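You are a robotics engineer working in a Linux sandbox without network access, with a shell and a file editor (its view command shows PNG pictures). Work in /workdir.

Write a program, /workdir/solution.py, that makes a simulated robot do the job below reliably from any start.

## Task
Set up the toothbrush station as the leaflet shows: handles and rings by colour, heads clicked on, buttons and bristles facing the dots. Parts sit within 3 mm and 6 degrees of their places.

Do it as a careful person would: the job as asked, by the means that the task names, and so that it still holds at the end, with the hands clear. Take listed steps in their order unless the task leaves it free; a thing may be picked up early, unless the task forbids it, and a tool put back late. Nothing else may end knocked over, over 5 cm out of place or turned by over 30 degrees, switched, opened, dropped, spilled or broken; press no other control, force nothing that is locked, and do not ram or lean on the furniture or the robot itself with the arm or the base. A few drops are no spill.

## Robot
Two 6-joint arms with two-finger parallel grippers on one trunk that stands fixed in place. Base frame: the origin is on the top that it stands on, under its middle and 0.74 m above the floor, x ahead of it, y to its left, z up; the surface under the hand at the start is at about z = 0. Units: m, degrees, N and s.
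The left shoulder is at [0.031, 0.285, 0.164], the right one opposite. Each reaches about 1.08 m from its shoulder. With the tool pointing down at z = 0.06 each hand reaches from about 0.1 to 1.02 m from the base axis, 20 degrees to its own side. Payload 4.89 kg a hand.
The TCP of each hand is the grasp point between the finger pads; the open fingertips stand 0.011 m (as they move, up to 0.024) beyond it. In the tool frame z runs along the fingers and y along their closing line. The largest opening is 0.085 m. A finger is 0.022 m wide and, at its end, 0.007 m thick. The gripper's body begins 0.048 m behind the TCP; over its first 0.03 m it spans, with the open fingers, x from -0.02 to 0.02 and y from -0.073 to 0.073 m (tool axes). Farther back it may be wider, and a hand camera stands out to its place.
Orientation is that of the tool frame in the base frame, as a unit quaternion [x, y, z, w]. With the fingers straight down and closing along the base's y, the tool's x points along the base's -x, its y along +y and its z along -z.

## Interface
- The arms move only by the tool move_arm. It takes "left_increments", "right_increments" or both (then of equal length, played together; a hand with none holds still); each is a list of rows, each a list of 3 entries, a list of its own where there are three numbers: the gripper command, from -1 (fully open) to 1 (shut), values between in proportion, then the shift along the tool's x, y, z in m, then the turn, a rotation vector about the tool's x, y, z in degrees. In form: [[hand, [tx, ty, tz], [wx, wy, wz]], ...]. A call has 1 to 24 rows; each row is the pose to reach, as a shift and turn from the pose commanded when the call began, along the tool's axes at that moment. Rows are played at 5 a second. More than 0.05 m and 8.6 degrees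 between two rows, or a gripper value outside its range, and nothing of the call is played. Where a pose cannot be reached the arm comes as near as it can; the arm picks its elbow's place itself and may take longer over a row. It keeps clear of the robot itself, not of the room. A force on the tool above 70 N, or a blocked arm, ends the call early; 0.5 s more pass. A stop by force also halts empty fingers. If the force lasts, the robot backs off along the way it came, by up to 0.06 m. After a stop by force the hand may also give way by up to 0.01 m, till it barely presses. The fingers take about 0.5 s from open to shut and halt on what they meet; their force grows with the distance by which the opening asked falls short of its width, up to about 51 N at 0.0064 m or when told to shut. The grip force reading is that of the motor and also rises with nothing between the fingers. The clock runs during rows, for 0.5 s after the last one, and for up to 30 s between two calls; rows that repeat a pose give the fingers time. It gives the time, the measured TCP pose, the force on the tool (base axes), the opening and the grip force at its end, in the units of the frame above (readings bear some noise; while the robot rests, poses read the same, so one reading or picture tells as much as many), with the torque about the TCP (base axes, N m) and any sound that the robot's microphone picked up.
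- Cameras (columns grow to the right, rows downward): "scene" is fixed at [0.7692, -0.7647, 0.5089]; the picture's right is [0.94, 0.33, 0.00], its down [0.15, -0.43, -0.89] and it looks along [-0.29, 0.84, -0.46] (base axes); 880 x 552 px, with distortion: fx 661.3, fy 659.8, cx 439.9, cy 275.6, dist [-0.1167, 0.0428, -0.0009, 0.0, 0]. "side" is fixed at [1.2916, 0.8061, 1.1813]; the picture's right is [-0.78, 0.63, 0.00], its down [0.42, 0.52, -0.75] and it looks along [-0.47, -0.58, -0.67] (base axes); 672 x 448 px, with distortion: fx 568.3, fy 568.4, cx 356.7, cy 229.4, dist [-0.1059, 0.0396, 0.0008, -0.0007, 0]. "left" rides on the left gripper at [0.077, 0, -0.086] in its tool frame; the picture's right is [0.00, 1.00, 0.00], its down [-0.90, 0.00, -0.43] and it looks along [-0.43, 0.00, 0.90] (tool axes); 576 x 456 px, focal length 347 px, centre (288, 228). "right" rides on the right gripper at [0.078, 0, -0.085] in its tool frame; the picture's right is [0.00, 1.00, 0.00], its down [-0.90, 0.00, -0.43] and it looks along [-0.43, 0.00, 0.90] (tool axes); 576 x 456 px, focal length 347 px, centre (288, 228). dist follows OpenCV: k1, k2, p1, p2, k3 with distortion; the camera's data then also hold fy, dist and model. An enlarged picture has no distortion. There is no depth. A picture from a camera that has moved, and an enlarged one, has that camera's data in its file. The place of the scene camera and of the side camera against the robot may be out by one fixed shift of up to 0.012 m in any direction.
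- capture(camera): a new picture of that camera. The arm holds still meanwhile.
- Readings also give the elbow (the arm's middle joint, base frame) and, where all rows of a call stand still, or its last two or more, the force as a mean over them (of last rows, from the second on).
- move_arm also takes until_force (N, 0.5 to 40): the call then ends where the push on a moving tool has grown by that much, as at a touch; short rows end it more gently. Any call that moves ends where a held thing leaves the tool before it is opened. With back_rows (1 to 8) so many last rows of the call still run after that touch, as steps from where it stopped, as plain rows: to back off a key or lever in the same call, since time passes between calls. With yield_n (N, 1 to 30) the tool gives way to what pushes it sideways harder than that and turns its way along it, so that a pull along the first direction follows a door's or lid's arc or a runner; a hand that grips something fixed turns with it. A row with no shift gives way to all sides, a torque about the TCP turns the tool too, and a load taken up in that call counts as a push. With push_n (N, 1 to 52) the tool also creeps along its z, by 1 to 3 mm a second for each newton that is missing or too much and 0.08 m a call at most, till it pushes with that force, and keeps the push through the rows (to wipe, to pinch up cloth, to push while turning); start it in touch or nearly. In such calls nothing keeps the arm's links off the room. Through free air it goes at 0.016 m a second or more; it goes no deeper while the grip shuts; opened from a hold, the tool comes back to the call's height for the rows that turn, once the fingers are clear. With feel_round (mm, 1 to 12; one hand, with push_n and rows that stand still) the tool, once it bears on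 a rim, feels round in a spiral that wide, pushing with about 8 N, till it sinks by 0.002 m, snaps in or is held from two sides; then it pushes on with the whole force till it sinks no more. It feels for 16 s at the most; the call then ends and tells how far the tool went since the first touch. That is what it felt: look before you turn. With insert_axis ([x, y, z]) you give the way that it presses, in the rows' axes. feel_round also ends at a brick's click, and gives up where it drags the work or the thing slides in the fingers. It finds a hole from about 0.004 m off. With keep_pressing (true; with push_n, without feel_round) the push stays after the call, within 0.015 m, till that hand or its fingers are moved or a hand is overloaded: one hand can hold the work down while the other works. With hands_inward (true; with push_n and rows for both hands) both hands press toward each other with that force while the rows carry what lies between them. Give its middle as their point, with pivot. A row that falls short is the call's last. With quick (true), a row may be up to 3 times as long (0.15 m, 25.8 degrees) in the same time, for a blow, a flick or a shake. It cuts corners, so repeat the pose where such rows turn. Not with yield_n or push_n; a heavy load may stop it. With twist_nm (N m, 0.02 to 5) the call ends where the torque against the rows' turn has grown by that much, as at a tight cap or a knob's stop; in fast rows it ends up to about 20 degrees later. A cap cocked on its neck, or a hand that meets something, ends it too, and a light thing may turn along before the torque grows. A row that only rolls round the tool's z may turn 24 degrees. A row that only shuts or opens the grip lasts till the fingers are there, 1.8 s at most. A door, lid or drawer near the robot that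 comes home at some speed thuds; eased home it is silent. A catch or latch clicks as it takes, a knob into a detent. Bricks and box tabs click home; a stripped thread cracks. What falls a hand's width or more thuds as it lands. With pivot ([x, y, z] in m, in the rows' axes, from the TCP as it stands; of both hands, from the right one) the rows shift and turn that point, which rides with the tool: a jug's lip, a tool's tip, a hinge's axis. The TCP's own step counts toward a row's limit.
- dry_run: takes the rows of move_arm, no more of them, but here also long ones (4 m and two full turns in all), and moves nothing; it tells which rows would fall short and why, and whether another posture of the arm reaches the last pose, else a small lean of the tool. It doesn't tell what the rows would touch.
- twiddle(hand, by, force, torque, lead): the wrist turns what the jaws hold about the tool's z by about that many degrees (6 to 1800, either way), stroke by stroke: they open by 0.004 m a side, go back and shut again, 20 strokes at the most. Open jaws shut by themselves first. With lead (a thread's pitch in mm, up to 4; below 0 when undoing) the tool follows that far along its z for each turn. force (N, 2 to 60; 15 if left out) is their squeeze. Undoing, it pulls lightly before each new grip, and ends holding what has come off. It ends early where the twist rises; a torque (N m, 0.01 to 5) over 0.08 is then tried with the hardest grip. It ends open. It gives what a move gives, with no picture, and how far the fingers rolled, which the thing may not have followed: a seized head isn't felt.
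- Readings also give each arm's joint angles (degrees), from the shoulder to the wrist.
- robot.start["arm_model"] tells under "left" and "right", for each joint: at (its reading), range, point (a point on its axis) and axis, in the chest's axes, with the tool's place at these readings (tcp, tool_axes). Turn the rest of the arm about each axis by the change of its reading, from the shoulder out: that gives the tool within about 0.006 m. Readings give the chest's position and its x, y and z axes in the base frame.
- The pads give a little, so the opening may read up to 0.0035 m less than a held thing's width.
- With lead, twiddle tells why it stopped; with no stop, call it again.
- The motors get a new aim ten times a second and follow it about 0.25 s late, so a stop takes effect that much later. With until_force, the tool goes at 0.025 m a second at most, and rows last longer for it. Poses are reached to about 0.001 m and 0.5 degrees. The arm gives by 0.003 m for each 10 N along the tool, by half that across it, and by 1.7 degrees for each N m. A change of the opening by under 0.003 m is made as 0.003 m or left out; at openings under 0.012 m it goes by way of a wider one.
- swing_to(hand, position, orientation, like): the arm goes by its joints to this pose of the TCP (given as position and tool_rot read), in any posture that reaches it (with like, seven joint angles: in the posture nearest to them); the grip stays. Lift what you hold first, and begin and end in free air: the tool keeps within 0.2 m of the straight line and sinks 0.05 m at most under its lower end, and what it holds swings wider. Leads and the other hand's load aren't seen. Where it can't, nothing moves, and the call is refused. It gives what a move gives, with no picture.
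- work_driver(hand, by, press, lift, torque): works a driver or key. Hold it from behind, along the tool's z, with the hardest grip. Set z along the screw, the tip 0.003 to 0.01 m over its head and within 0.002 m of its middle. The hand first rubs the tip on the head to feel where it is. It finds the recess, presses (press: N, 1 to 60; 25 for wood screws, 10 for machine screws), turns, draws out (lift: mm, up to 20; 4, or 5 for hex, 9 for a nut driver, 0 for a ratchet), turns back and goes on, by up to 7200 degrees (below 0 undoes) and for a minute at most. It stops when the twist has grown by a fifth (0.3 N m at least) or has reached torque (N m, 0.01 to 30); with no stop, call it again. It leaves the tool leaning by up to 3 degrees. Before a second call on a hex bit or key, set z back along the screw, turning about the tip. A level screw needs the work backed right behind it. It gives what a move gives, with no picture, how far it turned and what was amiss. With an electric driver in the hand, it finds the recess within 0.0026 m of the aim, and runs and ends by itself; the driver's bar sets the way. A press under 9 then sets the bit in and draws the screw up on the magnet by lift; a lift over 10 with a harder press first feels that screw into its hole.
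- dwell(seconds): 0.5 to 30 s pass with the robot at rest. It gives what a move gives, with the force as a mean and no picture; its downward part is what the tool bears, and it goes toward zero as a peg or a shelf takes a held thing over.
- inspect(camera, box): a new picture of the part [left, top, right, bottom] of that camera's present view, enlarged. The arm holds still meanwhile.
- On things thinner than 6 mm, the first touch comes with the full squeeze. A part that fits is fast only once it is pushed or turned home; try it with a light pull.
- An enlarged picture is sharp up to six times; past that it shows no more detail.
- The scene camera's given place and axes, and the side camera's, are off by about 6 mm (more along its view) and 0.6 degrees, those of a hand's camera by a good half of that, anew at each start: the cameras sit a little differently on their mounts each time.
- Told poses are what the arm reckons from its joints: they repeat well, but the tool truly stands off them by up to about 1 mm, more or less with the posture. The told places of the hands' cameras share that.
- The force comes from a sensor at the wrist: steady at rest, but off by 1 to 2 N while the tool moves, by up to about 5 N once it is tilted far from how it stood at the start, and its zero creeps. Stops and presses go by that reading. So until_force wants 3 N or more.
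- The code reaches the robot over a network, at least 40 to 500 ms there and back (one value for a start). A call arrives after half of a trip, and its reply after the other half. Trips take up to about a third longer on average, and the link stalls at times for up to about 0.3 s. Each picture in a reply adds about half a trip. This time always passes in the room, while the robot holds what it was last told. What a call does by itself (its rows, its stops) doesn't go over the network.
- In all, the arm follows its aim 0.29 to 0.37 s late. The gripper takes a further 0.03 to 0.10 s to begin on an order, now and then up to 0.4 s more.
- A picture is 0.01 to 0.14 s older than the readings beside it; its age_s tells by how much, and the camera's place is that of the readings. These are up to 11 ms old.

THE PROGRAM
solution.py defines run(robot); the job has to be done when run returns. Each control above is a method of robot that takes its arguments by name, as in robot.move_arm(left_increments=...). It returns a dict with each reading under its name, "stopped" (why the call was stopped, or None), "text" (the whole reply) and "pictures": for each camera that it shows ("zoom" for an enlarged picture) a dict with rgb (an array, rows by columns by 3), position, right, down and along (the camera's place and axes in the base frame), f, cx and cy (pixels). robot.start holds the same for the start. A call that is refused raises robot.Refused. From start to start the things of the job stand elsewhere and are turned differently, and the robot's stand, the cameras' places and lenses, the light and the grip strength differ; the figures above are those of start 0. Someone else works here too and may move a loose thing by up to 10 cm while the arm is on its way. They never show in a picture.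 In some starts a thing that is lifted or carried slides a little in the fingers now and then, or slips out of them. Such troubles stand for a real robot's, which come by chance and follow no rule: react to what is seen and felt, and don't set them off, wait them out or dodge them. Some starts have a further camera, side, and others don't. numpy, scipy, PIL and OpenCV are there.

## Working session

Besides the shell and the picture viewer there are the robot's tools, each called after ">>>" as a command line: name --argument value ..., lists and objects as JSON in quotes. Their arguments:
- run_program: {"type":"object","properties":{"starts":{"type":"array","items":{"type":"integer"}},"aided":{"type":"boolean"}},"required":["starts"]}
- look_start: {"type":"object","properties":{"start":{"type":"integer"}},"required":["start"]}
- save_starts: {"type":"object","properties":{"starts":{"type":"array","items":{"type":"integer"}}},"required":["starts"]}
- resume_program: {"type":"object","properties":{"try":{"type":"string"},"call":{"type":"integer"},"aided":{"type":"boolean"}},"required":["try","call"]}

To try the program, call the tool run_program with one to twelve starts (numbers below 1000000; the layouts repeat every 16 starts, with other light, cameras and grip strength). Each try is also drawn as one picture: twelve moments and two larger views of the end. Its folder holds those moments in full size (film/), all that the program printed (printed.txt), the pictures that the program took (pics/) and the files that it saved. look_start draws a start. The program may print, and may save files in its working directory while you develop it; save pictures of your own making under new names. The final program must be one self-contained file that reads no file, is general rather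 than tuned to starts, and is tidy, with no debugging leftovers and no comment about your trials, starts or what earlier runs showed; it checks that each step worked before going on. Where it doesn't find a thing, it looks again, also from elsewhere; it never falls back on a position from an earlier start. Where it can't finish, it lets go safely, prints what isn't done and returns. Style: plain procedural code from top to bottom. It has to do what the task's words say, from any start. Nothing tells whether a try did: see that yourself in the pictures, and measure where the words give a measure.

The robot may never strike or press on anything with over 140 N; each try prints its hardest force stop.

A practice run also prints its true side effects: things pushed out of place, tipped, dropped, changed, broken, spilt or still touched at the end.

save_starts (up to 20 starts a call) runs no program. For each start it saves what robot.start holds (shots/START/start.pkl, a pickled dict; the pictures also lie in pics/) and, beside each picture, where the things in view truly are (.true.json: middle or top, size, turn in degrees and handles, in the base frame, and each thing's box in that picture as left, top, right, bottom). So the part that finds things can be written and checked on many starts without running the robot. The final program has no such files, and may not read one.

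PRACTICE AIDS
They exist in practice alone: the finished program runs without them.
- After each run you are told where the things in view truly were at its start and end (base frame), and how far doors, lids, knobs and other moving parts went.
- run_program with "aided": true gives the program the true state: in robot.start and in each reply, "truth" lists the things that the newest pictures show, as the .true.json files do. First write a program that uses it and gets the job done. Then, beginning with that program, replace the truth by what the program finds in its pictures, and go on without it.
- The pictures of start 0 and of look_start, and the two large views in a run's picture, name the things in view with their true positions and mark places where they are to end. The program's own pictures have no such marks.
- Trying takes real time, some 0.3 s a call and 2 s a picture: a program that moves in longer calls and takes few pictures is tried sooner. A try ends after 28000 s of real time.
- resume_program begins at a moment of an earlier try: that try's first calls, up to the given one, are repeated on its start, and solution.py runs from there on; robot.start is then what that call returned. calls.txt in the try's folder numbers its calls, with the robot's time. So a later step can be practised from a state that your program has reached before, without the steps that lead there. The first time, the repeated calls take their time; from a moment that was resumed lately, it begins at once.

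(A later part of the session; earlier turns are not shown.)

```bash
cd /workdir; ls; cat build.sh; wc -l src/*.py; cat src/a_head.py src/b_arm.py
```

```text
__pycache__
an.py
build.sh
debug.py
delta0.npy
dev.py
gm.py
lib.py
m1.png
m2.png
main.py
main_v1.py
mkres.py
mont.py
ov.py
pics
plan.py
plan2.py
runs
shape.py
shots
solution.py
src
start0
# usage: build.sh [drops dict] | final
cd /workdir; cat src/*.py > main.py
if [ "$1" = final ]; then cp main.py solution.py; else
python3 - "$1" "$2" <<'P'
import sys
open('solution.py','w').write(open('main.py').read()+open('debug.py').read().replace('__DROPS__',sys.argv[1] or '{}').replace('__RESUME__',repr(open('/tmp/resume.b64').read()) if sys.argv[2] else 'None'))
P
fi
python3 -m py_compile solution.py && wc -l main.py
  230 src/a_head.py
  190 src/b_arm.py
  275 src/c_pictures.py
  154 src/d_stand.py
  130 src/e_parts.py
  205 src/f_hand.py
  294 src/g_job.py
 1478 total
"""Set up the toothbrush station: handles into the stand, rings on, heads clicked on.

The right hand does the work and finds everything with its own camera. Poses are 4 x 4
matrices in the base frame. A part's own frame has its origin in the middle of its foot,
z along its axis and x toward its button or bristles. A step whose check fails raises
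RuntimeError; the hand then lets go safely, looks over the board again and starts it anew.
"""
from itertools import product

import cv2
import numpy as np
from numpy.linalg import inv, norm
from scipy.optimize import least_squares
from scipy.spatial import ConvexHull, cKDTree
from scipy.spatial.transform import Rotation

# The kit, in metres.
BOARD_Z = 0.008
PEG_Z = 0.014
DECK_Z = 0.024
RIM_Z = 0.042
BOARD_HALF = np.array([0.165, 0.34])
SOCKET_PITCH = 0.06
DOT_AHEAD = 0.0313
HEIGHT = {"handle": 0.151, "ring": 0.008, "head": 0.077}
RADIUS = {"handle": 0.013, "ring": 0.0095, "head": 0.0075}
SEAT_HEIGHT = {"handle": 0.0, "ring": 0.125, "head": 0.133}
HOLDER = {"handle": "cup", "ring": "peg", "head": "pin"}

# Hue, its tolerance and the least saturation of each colour.
COLOURS = {"teal": (172, 26, 0.25), "pink": (338, 22, 0.18),
           "yellow": (53, 16, 0.36), "purple": (275, 28, 0.22)}

# How each part is gripped: the fingertips' height on it, the width there and the opening on the way.
TIPS_AT = {"handle": 0.0835, "ring": 0.0015, "head": 0.0535}
LYING_TIPS_AT = {"handle": (0.04, 0.065), "ring": (0.002, 0.005), "head": (0.01, 0.02)}
WIDTH = {"handle": 0.025, "ring": 0.0187, "head": 0.011}
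OPENING = {"handle": 0.042, "ring": 0.034, "head": 0.03}

# How it is put on: the side from which the camera watches (degrees from the dots), and the
# heights over its seat at which it is lined up and at which it first meets the seat's edge.
WATCH_FROM = {"handle": -90, "ring": -90, "head": 0}
HOVER = {"handle": 0.045, "ring": 0.041, "head": 0.044}
ENTRY = {"handle": 0.018, "ring": 0.008, "head": 0.018}
ATTEMPTS = 8

# The leaflet, from the board's middle: its foot, and its top edge, which the upper arm has to stay behind.
LEAFLET_FOOT = -0.178
LEAFLET_TOP = np.array([-0.36, 0.0, 0.265])

# The robot.
FULL_OPENING = 0.085
PAD_HALF = 0.011
CRUISE_Z = 0.28
UP = np.array([0.0, 0.0, 1.0])

cell = {}


def require(condition, trouble):
    if not condition:
        raise RuntimeError(trouble)


# ---------------------------------------------------------------- geometry

def frame(shift=(0, 0, 0), turn=(0, 0, 0)):
    pose = np.eye(4)
    pose[:3, :3] = Rotation.from_rotvec(turn, degrees=True).as_matrix()
    pose[:3, 3] = shift
    return pose


def upright(place, yaw=0.0):
    return frame(place, (0, 0, yaw))


def downward(place, yaw=0.0):
    return upright(place, yaw) @ frame(turn=(0, 180, 0))


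def from_axes(place, x, z):
    """The pose with this z axis whose x axis comes nearest to the given one."""
    y = unit(np.cross(z, x))
    pose = np.eye(4)
    pose[:3] = np.column_stack([np.cross(y, z), y, z, place])
    return pose


def shifted(pose, shift):
    moved = pose.copy()
    moved[:3, 3] += shift
    return moved


def lifted(pose, rise):
    return shifted(pose, (0, 0, rise))


def raised(pose, z):
    return lifted(pose, z - pose[2, 3])


def spun(pose, angle):
    return pose @ frame(turn=(0, 0, angle))


def transform(pose, points):
    return np.asarray(points, float) @ pose[:3, :3].T + pose[:3, 3]


def turn_of(pose):
    return Rotation.from_matrix(pose[:3, :3]).as_rotvec(degrees=True)


def bearing_of(vector):
    return np.degrees(np.arctan2(vector[1], vector[0]))


def yaw_of(pose):
    return bearing_of(pose[:3, 0])


def tilt_of(pose):
    return np.degrees(np.arccos(np.clip(pose[2, 2], -1, 1)))


def heading(angle):
    return np.array([np.cos(np.radians(angle)), np.sin(np.radians(angle)), 0.0])


def unit(vector):
    return vector / norm(vector)


def wrap(angle):
    return (angle + 180) % 360 - 180


def ramp(value, zero, one):
    return np.clip((value - zero) / (one - zero), 0, 1)


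def lattice(xs, ys, z=0.0):
    """A grid of points at one height, with rows along y and columns along x."""
    return np.dstack([*np.meshgrid(xs, ys), np.full((len(ys), len(xs)), z)])


# ---------------------------------------------------------------- shapes

def lathe(*profile):
    """Points on a solid of revolution, from (radius, height) pairs in mm."""
    a = np.linspace(0, 2 * np.pi, 48, endpoint=False)
    return np.vstack([np.c_[r * np.cos(a), r * np.sin(a), np.full(48, z)] for r, z in profile]) / 1000


def block(xs, ys, zs, rounding=0.0):
    """Points on a box given by its spans in mm, with rounded edges."""
    corners = np.array(list(product(xs, ys, zs)), float)
    corners -= rounding * np.sign(corners - corners.mean(0))
    ball = lathe(*[(np.cos(a), np.sin(a)) for a in np.linspace(-np.pi / 2, np.pi / 2, 7)])[::4] * 1000
    return np.unique((corners[:, None] + rounding * ball).reshape(-1, 3), axis=0) / 1000


def skin(pieces, spacing):
    """Points spread over the faces of convex pieces."""
    random, points = np.random.default_rng(0), list(pieces)
    for piece in pieces:
        faces = piece[ConvexHull(piece).simplices]
        areas = norm(np.cross(faces[:, 1] - faces[:, 0], faces[:, 2] - faces[:, 0]), axis=1) / 2
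        chosen = random.choice(len(faces), int(1.5 * areas.sum() / spacing ** 2), p=areas / areas.sum())
        points.append(np.einsum("nk,nkd->nd", random.dirichlet((1, 1, 1), len(chosen)), faces[chosen]))
    return np.vstack(points)


BODY = lathe((12, 0), (13, 1), (13, 80), (10.5, 123.6), (9.1, 125))
COLLAR = lathe((5.5, 125), (5.5, 131.8), (4.3, 133))
COLLAR_TOP = COLLAR[48:]
SHAFT = lathe((2, 133), (2, 150), (1, 151))
BUTTON, BUTTON_FACE, BUTTON_BAND = (transform(frame((0, 0, 0.075), (0, 90, 0)), lathe(*profile)) for profile in
                                    (((5.5, 12.5), (5.5, 14.2)), ((2, 14.2), (4, 14.2)), ((7.8, 12),)))
RING = lathe((9, 0), (9.5, 0.5), (9.5, 7.5), (9, 8))
RING_ON = RING + (0, 0, SEAT_HEIGHT["ring"])
COLLAR_WALL = lathe((5.5, 128.5))[np.arange(-5, 6)]
OVER_RING = lathe((8.5, 138.5))[[19, 20, 21, 27, 28, 29]]
FOOT = lathe((7.5, 0), (7.5, 20), (3.3, 42))
NECK = lathe((3.3, 42), (3.3, 55))
PLATE = block((-2.75, 2.75), (-5.75, 5.75), (55, 77), 2.2)
BRISTLES = block((2, 11.5), (-4.5, 4.5), (57, 75))
BRUSH = lathe((13, 54), (13, 78))
SOCKETS = np.array([(0, (index - 1.5) * SOCKET_PITCH, 0) for index in range(4)])
DOTS = SOCKETS + (DOT_AHEAD, 0, 0)

# Each thing is a union of convex pieces. "ringed" is a handle with its ring on.
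PIECES = {"handle": [BODY, COLLAR, SHAFT], "ringed": [BODY, RING_ON, SHAFT], "ring": [RING],
          "head": [FOOT, NECK, PLATE, BRISTLES],
          "stand": [block((-37, 43), (-125, 125), (-16, 0))]
          + [lathe((18, 0), (18, 18)) + place for place in SOCKETS]
          + [lathe((7.5, 0), (7.5, 0.1)) + place for place in DOTS],
          "cup": [lathe((18.5, 0), (18.5, 12))], "peg": [lathe((8, 0), (8, 6)), lathe((4, 6), (4, 12))],
          "pin": [lathe((1.5, 0), (1.5, 10))]}
SKIN = {kind: skin(pieces, 0.002) for kind, pieces in PIECES.items()}

# Room left round the board for what stands there: the leaflet behind it, lower things at its ends.
KEEP_OUT = skin([np.vstack([block((-400, 1000 * LEAFLET_FOOT), (-340, 340), (-8, -7)),
                            block((-400, -330), (-340, 340), (271, 272))]),
                 block((-300, -50), (-500, -352), (-8, 82)), block((-300, -50), (400, 500), (-8, 32))], 0.008)


def solids_of(thing):
    return [transform(thing["pose"], piece) for piece in PIECES[thing["kind"]]]


def middle_of(thing):
    return transform(thing["pose"], PIECES[thing["kind"]][0].mean(0))


def is_lying(pose):
    return tilt_of(pose) > 40


def on_board(points, beyond=0.0):
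    local = transform(inv(cell["board"]), points)
    return np.all(np.abs(local[..., :2]) < BOARD_HALF + beyond, -1)


def forget(thing):
    cell["things"] = [other for other in cell["things"] if other is not thing]


# ---------------------------------------------------------------- the arm and the room it needs

def arm_at(place, direction):
    """For a tool at this place and direction: the shoulder's swing, the wrist's middle and its second axis."""
    wrist = place - 0.242 * direction
    outward = wrist - cell["shoulder"]
    swing = bearing_of(outward) - np.degrees(np.arcsin(0.127 / max(norm(outward[:2]), 0.2)))
    return swing, wrist, unit(np.cross(direction, heading(swing + 90)))


def roll_of(pose):
    """The angle of the wrist's last joint."""
    ahead = arm_at(pose[:3, 3], pose[:3, 2])[2]
    return bearing_of(-ahead @ pose[:3, :3])


def rolled(place, direction, roll):
    return spun(from_axes(place, -arm_at(place, direction)[2], direction), -roll)


def arm_joints(pose):
    """The wrist's middle, its two other joints and the elbow, or None where the arm can't take the pose."""
    swing, wrist, ahead = arm_at(pose[:3, 3], pose[:3, 2])
    second = wrist - 0.1 * ahead
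    first = second - 0.127 * heading(swing + 90)
    outward = first - cell["shoulder"]
    reach = norm(outward)
    if swing < cell["least_swing"] or abs(roll_of(pose)) > 174 or tilt_of(pose) < 115 or not 0.22 < reach < 0.79:
        return None
    rise = np.arcsin(outward[2] / reach) + np.arccos((0.425 ** 2 + reach ** 2 - 0.392 ** 2) / (0.85 * reach))
    along = np.cos(rise) * heading(swing) + np.sin(rise) * UP
    to_leaflet = np.array([cell["board"][0, 3], 0, 0]) + LEAFLET_TOP - cell["shoulder"] - 0.138 * heading(swing + 90)
    if to_leaflet[::2] @ unit(along[::2] * (-1, 1))[::-1] < 0.04:
        return None
    return wrist, second, first, cell["shoulder"] + 0.425 * along


def tip_of(opening):
    """How far the fingertips stand beyond the TCP."""
    return np.sqrt(0.0575 ** 2 - (opening / 2 - 0.0055) ** 2) - 0.033


def beads(start, end, count, radius, xs=(0,)):
    return [(x + dx, y, z, radius) for x, y, z in np.linspace(start, end, count) for dx in xs]


def hand_balls(opening):
    """Balls (x, y, z, radius) that fill the gripper, its camera and the wrist's last link, in the tool frame."""
    half, tip = 500 * opening, 1000 * tip_of(opening)
    finger = np.array(beads((0, half, tip), (0, half + 7, tip), 3, 0, (-11, -6, 0, 6, 11))
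                      + beads((0, half + 3.5, tip - 3.5), (0, half + 3.5, tip - 34), 7, 3.8, (-7.5, 0, 7.5))
                      + beads((0, half + 8, tip - 22), (0, half + 25, tip - 51), 5, 6, (-7, 7))
                      + beads((0, half + 25, tip - 51), (0, 60, -80), 4, 9, (-6, 6))
                      + beads((0, half + 8, tip - 45), (0, 13, -77), 4, 5, (-14, 0, 14)))
    body = beads((0, 0, -108), (0, 0, -240), 5, 44) + [(80, 0, -96, 28), (-50, 0, -105, 28)]
    return np.vstack([finger, finger * (1, -1, 1, 1), body]) / 1000


def obstacles(part=None):
    """All that is known to be in the way, but for this part and what the hand holds.

    A part that lies behind the board shows that the leaflet begins only beyond it.
    """
    points = [transform(thing["pose"], SKIN[thing["kind"]]) for thing in cell["things"]
              if thing is not part and thing is not cell["load"]]
    rear = transform(inv(cell["board"]), np.vstack(solids_of(part)))[:, 0].min() if part else 0.0
    keep_out = KEEP_OUT + (min(0.0, rear - 0.004 - LEAFLET_FOOT), 0, 0)
    return cKDTree(np.vstack(points + [transform(cell["board"], keep_out)]), balanced_tree=False)


def is_free(tree, pose, balls, margin):
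    """Whether the arm can take the pose with so much room round itself and these balls of the tool frame."""
    joints = arm_joints(pose)
    if joints is None:
        return False
    arm = np.array(beads(*joints[:2], 3, 0.052) + beads(*joints[1:3], 3, 0.052) + beads(*joints[2:], 7, 0.048))
    places, radii = np.vstack([transform(pose, balls[:, :3]), arm[:, :3]]), np.r_[balls[:, 3], arm[:, 3]]
    if np.any(places[:, 2] - radii < BOARD_Z * on_board(places, 0.003) + np.where(radii > 0.02, 0.01, 0.0005)):
        return False
    return all(np.all(tree.query(places[group], distance_upper_bound=radii[group].max() + margin)[0]
                      >= radii[group] + margin) for group in (radii < 0.02, radii >= 0.02))


# ---------------------------------------------------------------- moving

def tool_pose(hand="right"):
    pose = np.eye(4)
    pose[:3, :3] = Rotation.from_quat(cell["reply"][hand + "_tool_rot"]).as_matrix()
    pose[:3, 3] = cell["reply"][hand + "_position"]
    return pose


def width():
    return cell["reply"]["right_width"]


def play(poses, **options):
    """One call of move_arm through the given poses; False if it was stopped or fell short."""
    grip = float(np.clip(1 - 2 * cell["opening"] / FULL_OPENING, -1, 1))
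    steps = [inv(cell["aim"]) @ pose for pose in poses]
    rows = [[grip, step[:3, 3].tolist(), turn_of(step).tolist()] for step in steps]
    reply = cell["reply"] = cell["robot"].move_arm(right_increments=rows, **options)
    arrived = not reply["stopped"] and "out of reach" not in reply["text"]
    cell["aim"] = poses[-1] if arrived else tool_pose()
    cell["snapped"] = cell["snapped"] or "snap" in reply["text"]
    part = cell["load"]
    if part:
        part["pose"] = tool_pose() @ cell["held"]
        if "left the tool" in reply["text"] or width() < 0.7 * cell["gripped"]:
            cell["load"] = None
            forget(part)
            raise RuntimeError("it slipped out of the fingers")
    return arrived


def between(start, goal, share):
    """The pose so far along the straight way, with the wrist's last joint kept within its range."""
    place, direction = ((1 - share) * start[:3, column] + share * goal[:3, column] for column in (3, 2))
    return rolled(place, unit(direction), (1 - share) * roll_of(start) + share * roll_of(goal))


def path(start, goals, step):
    poses = []
    for goal in goals:
        marks = [between(start, goal, share) for share in np.linspace(0, 1, 9)]
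        turning = 8 * max(norm(turn_of(inv(a) @ b)) for a, b in zip(marks, marks[1:]))
        count = int(max(norm(goal[:3, 3] - start[:3, 3]) / step, turning / 7.5) + 0.99)
        poses += [between(start, goal, k / count) for k in range(1, count + 1)]
        start = goal
    return poses


def move(*goals, step=0.04, **options):
    """Go through the goals along straight lines; False if the arm was stopped on the way."""
    poses = path(cell["aim"], goals, step) + [goals[-1]]
    for first in range(0, len(poses), 24):
        if not play(poses[first:first + 24], **options):
            return False
    if abs(cell["reply"]["right_contact_force"][2]) < 3:
        error = inv(cell["aim"]) @ tool_pose()
        cell["aim"] = cell["aim"] @ frame(0.3 * error[:3, 3], 0.3 * turn_of(error))
    return True


def travel(goal, descend=True):
    """Go up, across and down to the goal; what is held goes no higher than it has to, with room to slide."""
    start, part, tree = cell["aim"], cell["load"], obstacles()
    balls = hand_balls(max(width(), cell["opening"]))
    lowest, detours = CRUISE_Z, [(0, 0)]
    if part:
        lowest = max(start[2, 3], goal[2, 3])
        points = transform(cell["held"], np.vstack([SKIN[part["kind"]][::7] - sag * UP for sag in (0, 0.012)]))
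        balls = np.vstack([balls, np.c_[points, np.full(len(points), 0.003)]])
        detours += [(x, y) for x, y in product((-0.1, -0.05, 0, 0.05, 0.1), repeat=2) if x or y]
    routes = sorted(product(np.arange(0, 0.3, 0.02), detours), key=lambda route: 2 * route[0] + norm(route[1]))
    for rise, detour in routes:
        ends = [raised(end, max(end[2, 3], lowest + rise)) for end in (start, goal)]
        via = shifted(between(*ends, 0.5), (*detour, 0))
        if part and not on_board(via[:3, 3], -0.05) and any(detour):
            continue
        poses = path(ends[0], [via, ends[1]], 0.015)
        if all(is_free(tree, pose, balls, min(0.012, 0.004 * k)) for k, pose in enumerate(poses)):
            way = [ends[0], via, ends[1]] + [goal] * descend
            return require(move(*way, step=0.02 if part else 0.04), "the arm was stopped on its way")
    raise RuntimeError("there is no free way for the arm")


def settle(goal, within=0.0004):
    """Nudge the tool until it truly stands over the goal."""
    for _ in range(4):
        error = (goal[:3, 3] - tool_pose()[:3, 3]) * (1, 1, 0)
        if norm(error) < within:
            break
        play([shifted(cell["aim"], 0.7 * error)] * 2)


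def set_opening(opening):
    cell["opening"] = opening
    play([cell["aim"]] * 2)


def park_left_hand():
    """Take the idle hand up and out to its own side."""
    start = tool_pose("left")
    way = np.array([0.42, 0.5, 0.42]) - start[:3, 3]
    rows = [[-1.0, ((way * (share, share, min(1, 3 * share))) @ start[:3, :3]).tolist(), [0, 0, 0]]
            for share in np.linspace(0, 1, 25)[1:]]
    cell["reply"] = cell["robot"].move_arm(left_increments=rows)
```

```bash
cd /workdir; cat src/f_hand.py
```

```text
# ---------------------------------------------------------------- picking up and putting down

def grip_on(kind, height, lean=0.0, side=0):
    """The tool's pose in a part's frame: the jaws close along its y, with their tips at this height.

    The hand leans toward the part's x; its camera is on that side too, or with side 180 on the other.
    """
    return frame((0, 0, height), (0, lean, 0)) @ downward((0, 0, 0), side + 180) @ frame((0, 0, -tip_of(WIDTH[kind])))


def grip_along(kind, lean, side):
    """The same for a standing part; on a ring, which is low, leaning fingers bring their lower corner to its middle."""
    sine, cosine = abs(np.sin(np.radians(lean))), np.cos(np.radians(lean))
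    over = np.sign(lean) * cosine * (PAD_HALF - 0.002 / sine) if kind == "ring" and lean else 0.0
    return shifted(grip_on(kind, TIPS_AT[kind] + PAD_HALF * sine, lean, side), (-over, 0, 0))


def grip_across(kind, height, depth, lean, side):
    """The same for a lying part, with the fingertips' lower corner so far past its axis."""
    return shifted(grip_on(kind, height, lean, side), (PAD_HALF * abs(np.cos(np.radians(lean))) - depth, 0, 0))


def grips_for(part):
    """Groups of ways to grip a part, the handiest first: its pose, spun to suit, and the tool's pose in that frame.

    A lying part is best gripped at a slant, so that it can be stood up; from straight above it can only be moved.
    """
    kind, pose = part["kind"], part["pose"]
    if is_lying(pose):
        pose = from_axes(pose[:3, 3], UP, pose[:3, 2])
        slanted = ((45, 0), (55, 180), (35, 0)), LYING_TIPS_AT[kind][:1], (0.0098, 0.0078, 0.0058, 0.0042)
        steep = list(product((90, 75, 105, 60, 120, 135), (0, 180))), LYING_TIPS_AT[kind], (0.005, 0.0025)
        return [[(spun(pose, spin), grip_across(kind, height, depth, *slant))
                 for spin, slant, height, depth in product((0, 15, -15), *group)] for group in (slanted, steep)]
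    spins, sides = (0,), (0, 180)
    if kind != "head":
        pose = from_axes(pose[:3, 3], cell["stand"]["pose"][:3, 0], pose[:3, 2])
        spins, sides = WATCH_FROM[kind] + np.arange(-180, 180, 15), (0,)
    options = sorted(product(spins, sides, (0, 12, 24, 36, -12, -24)),
                     key=lambda o: abs(o[0] - WATCH_FROM[kind]) / 15 + o[1] / 10 + max(o[2], -2 * o[2]))
    return [[(spun(pose, spin), grip_along(kind, lean, side)) for spin, side, lean in options]]


def has_room(tree, goal, opening, margin):
    """Whether the open hand can come straight down to the goal."""
    balls = hand_balls(opening)
    return (all(is_free(tree, lifted(goal, rise), balls, margin) for rise in (0, 0.01, 0.025, 0.045, 0.07, 0.1, 0.14))
            and arm_joints(raised(goal, CRUISE_Z)) is not None)


def choose_grip(part):
    """The handiest grip for which there is room, or None."""
    tree = obstacles(part)
    for grips, (margin, narrower) in product(grips_for(part), ((0.005, 0.0), (0.002, 0.004), (0.0005, 0.007))):
        for pose, grip in grips:
            if has_room(tree, pose @ grip, OPENING[part["kind"]] - narrower, margin):
                part["pose"], cell["opening"] = pose, OPENING[part["kind"]] - narrower
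                return grip
    return None


def close_at(goal, expected):
    """Go down to the goal and shut the fingers; False, with the hand up again, if they don't find this width there."""
    if move(goal, step=0.005, until_force=6):
        settle(goal)
        set_opening(0.0)
        if abs(width() - expected) < 0.003:
            return True
    release()
    return False


def release():
    """Open the fingers and take the hand straight up."""
    cell["load"] = None
    if cell["opening"] == 0:
        set_opening(min(FULL_OPENING, max(0.03, width() + 0.015)))
    move(raised(cell["aim"], max(CRUISE_Z, cell["aim"][2, 3] + 0.04)))


def pick(part):
    """Look at a part from just above it, grip it, lift it and see how it hangs; False if it can't be had as it lies."""
    kind, lying = part["kind"], is_lying(part["pose"])
    slack = (0, 4, 4, 4, 0, 0) if lying else (5, 5, 0, 0, 0, 20 * (kind == "head"))

    def hover():
        rise = 0.04 * UP if lying else (HEIGHT[kind] - TIPS_AT[kind] + 0.016) * part["pose"][:3, 2]
        return shifted(part["pose"] @ grip, rise)

    for leeway in (8, 8, 20, 40):
        grip = choose_grip(part)
        if grip is None:
            return False
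        travel(hover())
        view = look(np.vstack(solids_of(part)))
        guesses = [spun(part["pose"], turn) for turn in range(0, 360, 30 if slack[5] else 360)]
        pose, quality = best_fit(view, part, guesses, slack, 0.006, HEIGHT[kind] / 2)
        if quality < 0.4 or overlap([view], [blind(view, part)], part, pose) < 0.3:
            return False
        change, part["pose"] = inv(part["pose"]) @ pose, pose
        if norm(change[:3, 3]) < 0.004 and norm(turn_of(change)) < leeway:
            break
    else:
        return False
    require(move(hover()), "the arm was stopped on its way")
    if not close_at(part["pose"] @ grip, 2 * RADIUS[kind] if lying else WIDTH[kind]):
        return False
    held = inv(tool_pose()) @ part["pose"]
    cell.update(load=part, held=shifted(held, (0, -held[1, 3], 0)), gripped=width())
    require(move(lifted(cell["aim"], 0.04), step=0.01), "it can't be lifted")
    check_hold(look(np.vstack(solids_of(part)), 0.015))
    return True


def check_hold(view):
    """Measure how the part lies in the fingers: it may have slid or turned there.

    A head shows no edges against the white stand; there the width of the grip has to vouch for it.
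    """
    part, expected = cell["load"], view["tool"] @ cell["held"]
    guesses = [lifted(expected, -slide) for slide in np.arange(0, HEIGHT[part["kind"]] / 4, 0.007)]
    pose, quality = best_fit(view, part, guesses, (3, 1, 4, 1, 5, 0), 0.005, HEIGHT[part["kind"]] / 2)
    steady, steady_quality = fit([view], part, expected, (1.5, 1.5, 0, 0, 0, 0), 0.003)
    if steady_quality > quality - 0.05:
        pose, quality = steady, steady_quality
    require(quality > 0.3 or part["kind"] == "head", "it can't be made out in the fingers")
    if quality > 0.3:
        part["pose"], cell["held"] = pose, inv(view["tool"]) @ pose


def lower(goal, start, beyond):
    """Line up so far above the goal, then go down until something is touched, at most so far beyond it."""
    if move(lifted(goal, start), step=0.005, until_force=5):
        settle(goal)
        move(raised(cell["aim"], goal[2, 3] - beyond), step=0.002, until_force=4)


def set_down():
    """Stand what is held on a free spot of the board; if the grip doesn't allow that, lay it where a better one fits."""
    part, tree, grip = cell["load"], obstacles(), inv(cell["held"])
    kind, board = part["kind"], cell["board"]
    spots = transform(board, lattice(np.arange(-0.07, 0.07, 0.01), np.arange(-0.2, 0.27, 0.02)).reshape(-1, 3))
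    room = np.minimum(tree.query(spots + 0.01 * UP)[0], 0.05) - 0.03 * norm(spots - middle_of(part), axis=1)
    spots = spots[np.argsort(-room)[:80]]
    overhang = -min(0, transform(grip, hand_balls(width())[:, :3])[:, 2].min())
    yaws = sorted(range(0, 360, 30), key=lambda yaw: abs(roll_of(upright(spots[0], yaw) @ grip) - roll_of(cell["aim"])))
    poses = [upright(spot + (overhang + 0.003) * UP, yaw) for spot, yaw in product(spots[:40], yaws)]
    poses += [from_axes(spot + RADIUS[kind] * UP - HEIGHT[kind] / 2 * way, UP, way)
              for spot, way in product(spots, [heading(yaw_of(board) + turn) for turn in (90, -90, 135, -135, 180)])]
    for pose in poses:
        goal = lifted(pose, 0.004 * is_lying(pose)) @ grip
        if not has_room(tree, goal, OPENING[kind], 0.01) or tree.query(transform(pose, SKIN[kind]))[0].min() < 0.015:
            continue
        if not is_lying(pose) or any(has_room(tree, at @ slanted, OPENING[kind], 0.01)
                                     for at, slanted in grips_for(dict(part, pose=pose))[0][:12]):
            travel(lifted(goal, 0.04))
            lower(goal, 0.008, 0.006)
            return release()
    raise RuntimeError("there is no room to put it down")


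def drag_clear(part):
    """Set the shut fingertips lightly on a part, draw it toward free room and note where it should then lie."""
    tree, balls = obstacles(part), hand_balls(0)
    points, middle = transform(part["pose"], SKIN[part["kind"]][::3]), middle_of(part)
    top = np.r_[middle[:2], points[norm((points - middle)[:, :2], axis=1) < 0.008, 2].max()]

    def room(way):
        gaps = [tree.query(points + 0.003 * UP + share * way)[0].min() for share in np.linspace(0.15, 1, 7)]
        return gaps[-1] * (min(gaps) > 0.001) * on_board(middle + way, -0.03)

    ways = [length * heading(angle) for length, angle in product((0.05, 0.025), range(0, 360, 15))]
    leans = list(product((20, 35, 50), range(0, 360, 30), (45, 135, 225, 315)))
    for way, (lean, toward, turn) in product(sorted(filter(room, ways), key=room, reverse=True), leans):
        tool = upright((0, 0, 0), bearing_of(way) + toward) @ frame(turn=(0, lean, 0)) @ downward((0, 0, 0), turn)
        tips = transform(tool, balls[balls[:, 3] == 0, :3])
        tool = shifted(tool, top - tips[np.argmin(tips[:, 2])])
        if all(has_room(tree, shifted(tool, share * way), 0, 0.001) for share in (1, 0, 0.5)):
            cell["opening"] = 0.0
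            travel(lifted(tool, 0.04))
            lower(tool, 0.01, 0.005)
            move(shifted(cell["aim"], way), step=0.004, until_force=12)
            part["pose"] = shifted(part["pose"], (tool_pose() - tool)[:3, 3] * (1, 1, 0))
            return move(raised(cell["aim"], CRUISE_Z))
    raise RuntimeError("there is no room to grip it")


def fetch(kind, colour, attempt):
    """Get a part into the fingers the right way up; one that lies is stood up first, one that is hemmed in is freed."""
    parts = sorted(loose(kind, colour), key=lambda part: (is_lying(part["pose"]), part["pose"][1, 3]))
    require(parts, "it can't be found")
    part = parts[attempt // 2 % len(parts)]
    for _ in range(6):
        part = part if is_on_holder(part) else look_closer(part)
        if not pick(part):
            may_topple = kind != "ring" and not is_lying(part["pose"])
            require(not is_on_holder(part) and attempt > (3 if may_topple else 1), "it can't be gripped")
            drag_clear(part)
        elif is_lying(part["pose"]):
            set_down()
        else:
            return
    raise RuntimeError("it can't be brought to stand")
```

```bash
cd /workdir; cat src/g_job.py
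```

```text
# ---------------------------------------------------------------- fitting the parts

def fitted(index, *kinds):
    return next((thing for thing in cell["things"] if thing.get("seat") == index and thing["kind"] in kinds), None)


def handle_in(index):
    return fitted(index, "handle", "ringed")


def seat_of(index, kind):
    """Where a part belongs: a handle in its socket, a ring or head on the handle as that stands."""
    stand = cell["stand"]["pose"]
    base = stand @ frame(SOCKETS[index]) if kind == "handle" else handle_in(index)["pose"]
    return upright(transform(base, (0, 0, SEAT_HEIGHT[kind])), yaw_of(stand))


def sees_handle(view, index, slack=(3, 3, 0, 0.3, 0.3, 0)):
    """Measure where a handle stands in its socket; False if it doesn't."""
    handle = handle_in(index)
    pose, quality = fit([view], handle, handle["pose"], slack, 0.004, 0.1)
    if quality < 0.4 or norm((pose - seat_of(index, "handle"))[:3, 3]) > 0.005:
        return False
    handle["pose"] = pose
    return True


def find_handle(view, index, *slack):
    """Measure a handle that is taken to be in its socket; if it doesn't show there, that brush is gone over anew."""
    if not sees_handle(view, index, *slack):
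        cell["done"] -= {(kind, index) for kind in HEIGHT}
        raise RuntimeError("the handle isn't in its socket")


def choose_turn(index, kind):
    """How to turn the held part on its seat so that the hand has room; a head has hardly any choice."""
    tree = obstacles(handle_in(index))
    turns = (0, -1, 1, -2, 2, -3, 3) if kind == "head" else sorted(range(-180, 180, 15), key=abs)
    for margin, turn in product((0.005, 0.001), WATCH_FROM[kind] + np.array(turns)):
        if has_room(tree, spun(seat_of(index, kind), turn) @ inv(cell["held"]), OPENING[kind], margin):
            return turn
    raise RuntimeError("the hand has no room at its place")


def press(limit, home):
    """Push down in short steps until the head snaps on, the force passes the limit or the tool is past home."""
    for _ in range(16):
        if cell["snapped"] or cell["reply"]["right_contact_force"][2] > limit or tool_pose()[2, 3] < home[2, 3] - 0.002:
            break
        play([lifted(cell["aim"], -0.0015), lifted(cell["aim"], -0.003)])
    play([raised(cell["aim"], tool_pose()[2, 3] - 0.001)] * 2)


def goes_on(seat):
    """Lower the held part to its seat; False if it lands on an edge instead."""
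    part = cell["load"]
    kind, cell["snapped"] = part["kind"], False
    lower(seat @ inv(cell["held"]), ENTRY[kind] + 0.005, 0.004)
    if kind != "head":
        return part["pose"][2, 3] - seat[2, 3] < ENTRY[kind] / 2
    press(15, seat @ inv(cell["held"]))
    if part["pose"][2, 3] - seat[2, 3] > 0.0155:
        check_hold(look(np.vstack(solids_of(part))))
        if part["pose"][2, 3] - seat[2, 3] > 0.0155:
            return False
    press(36, seat @ inv(cell["held"]))
    part["clicked"] = cell["snapped"]
    return True


def fit_on(index):
    """Carry the held part behind the row to its seat, line it up by eye and put it on."""
    part = cell["load"]
    kind = part["kind"]
    turn = choose_turn(index, kind)

    def hover():
        return lifted(spun(seat_of(index, kind), turn), HOVER[kind]) @ inv(cell["held"])

    travel(raised(shifted(hover(), -0.085 * cell["stand"]["pose"][:3, 0]), cell["aim"][2, 3]), descend=False)
    if kind == "handle":
        stand = stand_from_dots([look(transform(cell["stand"]["pose"], DOTS), 0.02)], cell["stand"]["pose"], 0.006)
        require(stand is not None, "the stand isn't where it was seen")
        set_stand(stand)
    for aside in ((0, 0), (0, 0), (1, 0), (-1, 0), (0, 1), (0, -1)):
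        travel(hover())
        seat = seat_of(index, kind)
        view = look(np.vstack(solids_of(part) + [transform(seat, [(0, 0, -0.04 * (kind != "handle"))])]), 0.015)
        check_hold(view)
        if kind != "handle":
            find_handle(view, index)
        seat = seat_of(index, kind)
        if goes_on(shifted(spun(seat, turn), np.array([*aside, 0]) * RADIUS[kind] / 6)):
            release()
            part.update(pose=seat, seat=index)
            if kind == "ring":
                forget(part)
                handle_in(index)["kind"] = "ringed"
            return
    raise RuntimeError("it doesn't go on")


# ---------------------------------------------------------------- checking and finishing

def front_view(index, top, aside=0):
    """A picture of a brush from the side of the dots, from its button up to this height."""
    pose = seat_of(index, "handle")
    stand_off(transform(pose, (0, 0, top - 0.04)), yaw_of(pose) + aside, 33 if top < 0.2 else 27, 0.13 + top)
    return look(transform(pose, [(0, 0, 0.04), (0, 0, top)]), 0.02)


def button_angle(view, handle):
    """By how much the button is turned from the dots, or None if it doesn't show."""
    pale = pale_map(view, handle["colour"], handle["pose"])

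    def contrast(pose):
        face, band = (sample(pale, project(view, transform(pose, points))) for points in (BUTTON_FACE, BUTTON_BAND))
        return face.mean() - band.mean()

    facing = bearing_of((view["camera"] - handle["pose"])[:3, 3]) - yaw_of(handle["pose"])
    guess = max((lifted(spun(handle["pose"], facing + turn), rise)
                 for turn, rise in product(range(-66, 67, 2), (-0.002, 0, 0.002))), key=contrast)
    pose, quality = fit([view], handle, guess, (0, 0, 1.5, 0, 0, 10), 0.002, kind="button")
    return wrap(yaw_of(pose) - yaw_of(cell["stand"]["pose"])) if contrast(guess) > 0.45 and quality > 0.35 else None


def regrip(index, kind, pose, turns):
    """Grip a part where it sits, turned the first way that leaves room for all these turns; returns the tool's poses."""
    tree = obstacles(handle_in(index))
    for side in WATCH_FROM[kind] + np.array([0, 180, 30, -30]):
        goals = [spun(pose, side + turn) @ grip_on(kind, TIPS_AT[kind]) for turn in turns]
        if all(has_room(tree, goal, OPENING[kind], 0.002) for goal in goals):
            cell["opening"] = OPENING[kind]
            travel(lifted(goals[0], 0.085 if kind == "handle" else 0.04))
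            require(close_at(goals[0], WIDTH[kind]), "it can't be gripped")
            return goals
    raise RuntimeError("there is no room to grip it")


def finish_handle(index):
    """Turn the handle in its socket until its button faces the dot; False if it isn't in the socket."""
    for handle in loose("handle", cell["colours"][index]):
        if norm((handle["pose"] - seat_of(index, "handle"))[:3, 3]) < 0.004:
            handle.update(pose=upright(handle["pose"][:3, 3], yaw_of(cell["stand"]["pose"])), seat=index)
    if not handle_in(index):
        return False
    for allowed in (2, 2, 2, 2, 2, 3, 4):
        views = (front_view(index, HEIGHT["handle"], aside) for aside in (0, 25))
        view = next((view for view in views if sees_handle(view, index)), None)
        if view is None:
            cell["things"] = [thing for thing in cell["things"] if thing.get("seat") != index]
            cell["done"] -= {(kind, index) for kind in HEIGHT}
            return False
        angle = button_angle(view, handle_in(index))
        if angle is not None and abs(angle) < allowed:
            return True
        stroke = 90 if angle is None else -angle
        require(move(*regrip(index, "handle", handle_in(index)["pose"], np.linspace(-0.5, 0.5, 3) * stroke)[1:]),
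                "it doesn't turn")
        release()
    raise RuntimeError("its button doesn't face the dot")


def finish_ring(index):
    """See that the ring lies on the handle's shoulder, and centre it if it is stuck above; False if it isn't there."""
    handle = handle_in(index)
    for turn in (40, -40, None):
        view = front_view(index, HEIGHT["handle"])
        find_handle(view, index, (0, 3, 0, 0.3, 0, 0))
        pose = from_axes(handle["pose"][:3, 3], (view["camera"] - handle["pose"])[:3, 3], handle["pose"][:3, 2])
        covered, proud = (sample(colour_map(view, handle["colour"]), project(view, transform(pose, points))).mean()
                          for points in (COLLAR_WALL, OVER_RING))
        handle["kind"] = "ringed" if max(covered, proud) > 0.5 else "handle"
        if handle["kind"] == "handle":
            return False
        if proud < 0.4:
            require(finish_handle(index), "the handle isn't in its socket")
            return True
        require(turn, "it doesn't lie on the handle's shoulder")
        regrip(index, "ring", seat_of(index, "ring"), [turn])
        release()


def sees_head(head, seat):
    """Measure how a head sits on its handle, from further sides if it doesn't show; False if it isn't there."""
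    guesses = [spun(lifted(seat, rise), turn) for turn, rise in product((0, 180), (0, 0.006, 0.012))]
    for aside in (0, 30, -30):
        view = front_view(head["seat"], SEAT_HEIGHT["head"] + HEIGHT["head"], aside)
        pose = best_fit(view, head, guesses, (1, 1.5, 3, 0.5, 0.5, 10), 0.003)[0]
        if overlap([view], [blind(view, head)], head, pose) > 0.25:
            head["pose"] = pose
            return True
    return False


def finish_head(index):
    """See that the head is on and faces the dot, and press it home if it hasn't clicked; False if it isn't there."""
    seat = seat_of(index, "head")
    if not fitted(index, "head"):
        cell["things"].append({"kind": "head", "colour": "white", "pose": seat, "seat": index, "clicked": False})
    head = fitted(index, "head")
    if not sees_head(head, seat):
        forget(head)
        return False
    if not head["clicked"]:
        top = raised(head["pose"], seat[2, 3]) @ downward((0, 0, HEIGHT["head"] + tip_of(0)), 180)
        cell.update(opening=0.0, snapped=False)
        travel(lifted(top, 0.04))
        lower(top, 0.02, 0.003)
        press(50, top)
        head["clicked"] = cell["snapped"] or abs(tool_pose()[2, 3] - top[2, 3]) < 0.002
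        move(lifted(cell["aim"], 0.03))
        require(head["clicked"] and sees_head(head, seat), "it doesn't click on")
    require(abs(wrap(yaw_of(head["pose"]) - yaw_of(seat))) < 6, "its bristles don't face the dot")
    return True


# ---------------------------------------------------------------- the job

def do_step(kind, index, attempt):
    """Fit one part. After a failure it may have come to sit in its place, so that is looked at first."""
    finish = {"handle": finish_handle, "ring": finish_ring, "head": finish_head}[kind]
    colour = "white" if kind == "head" else cell["colours"][index]
    unsure = cell["unsure"]
    if unsure:
        survey(180)
    if attempt > 0 and finish(index):
        return
    for bearing in (0, 90, -90, 180):
        if not loose(kind, colour) or (unsure and count_of("handle") < 4):
            survey(bearing)
    fetch(kind, colour, attempt)
    fit_on(index)
    require(finish(index), "it didn't stay in its place")


def let_go():
    """After a failure: put down what is held, at worst right below, and take the hand up over the board's middle."""
    for put_down in (set_down, lambda: move(lifted(cell["aim"], -0.25), step=0.005, until_force=4)):
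        try:
            if cell["load"]:
                put_down()
        except (RuntimeError, cell["robot"].Refused) as trouble:
            print(f"While putting a part down: {trouble}.")
    release()
    roll = np.clip(roll_of(cell["aim"]), -160, 160)
    move(raised(cell["aim"], 0.35), rolled(raised(cell["board"], 0.35)[:3, 3], -UP, roll))


def next_step(attempts):
    """The first step in the leaflet's order that is still to do and can be done."""
    for (before, kind), index in product(zip((None, *HEIGHT), HEIGHT), (3, 2, 1, 0)):
        ready = before is None or (before, index) in cell["done"]
        if ready and (kind, index) not in cell["done"] and attempts[kind, index] < ATTEMPTS:
            return kind, index
    return None


def run(robot):
    stand = {"kind": "stand", "colour": "white", "pose": upright((0.5, 0, DECK_Z))}
    cell.update(robot=robot, reply=robot.start, stand=stand, board=stand["pose"], things=[stand], colours=[None] * 4,
                done=set(), unsure=True, load=None, opening=FULL_OPENING, snapped=False,
                gain=np.ones(3, np.float32), blue=0.2)
    mount = inv(tool_pose()) @ camera_pose(robot.start["pictures"]["right"])
    cell.update(aim=tool_pose(), told_mount=mount, mount=mount,
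                shoulder=np.add(robot.start["chest position"], robot.start["arm_model"]["right"]["point"][0]),
                least_swing=min(robot.start["right_joint angles"][0], -6))
    park_left_hand()

    for turned in (0, 20, -20):
        try:
            calibrate(turned)
            break
        except (RuntimeError, robot.Refused) as trouble:
            print(f"While looking at the stand: {trouble}.")
    else:
        print("Nothing is done: the stand could not be measured.")
        return

    attempts = dict.fromkeys(product(HEIGHT, range(4)), 0)
    while step := next_step(attempts):
        attempts[step] += 1
        try:
            do_step(*step, attempts[step] - 1)
            cell["done"].add(step)
        except (RuntimeError, robot.Refused) as trouble:
            print(f"The {step[0]} of the {cell['colours'][step[1]]} brush: {trouble}.")
            cell["unsure"] = True
            let_go()

    move(raised(cell["aim"], 0.38))
    left = [f"the {kind} of the {cell['colours'][index]} brush" for kind, index in attempts
            if (kind, index) not in cell["done"]]
    print(f"Not done: {', '.join(left)}." if left else "The station is set up.")
```

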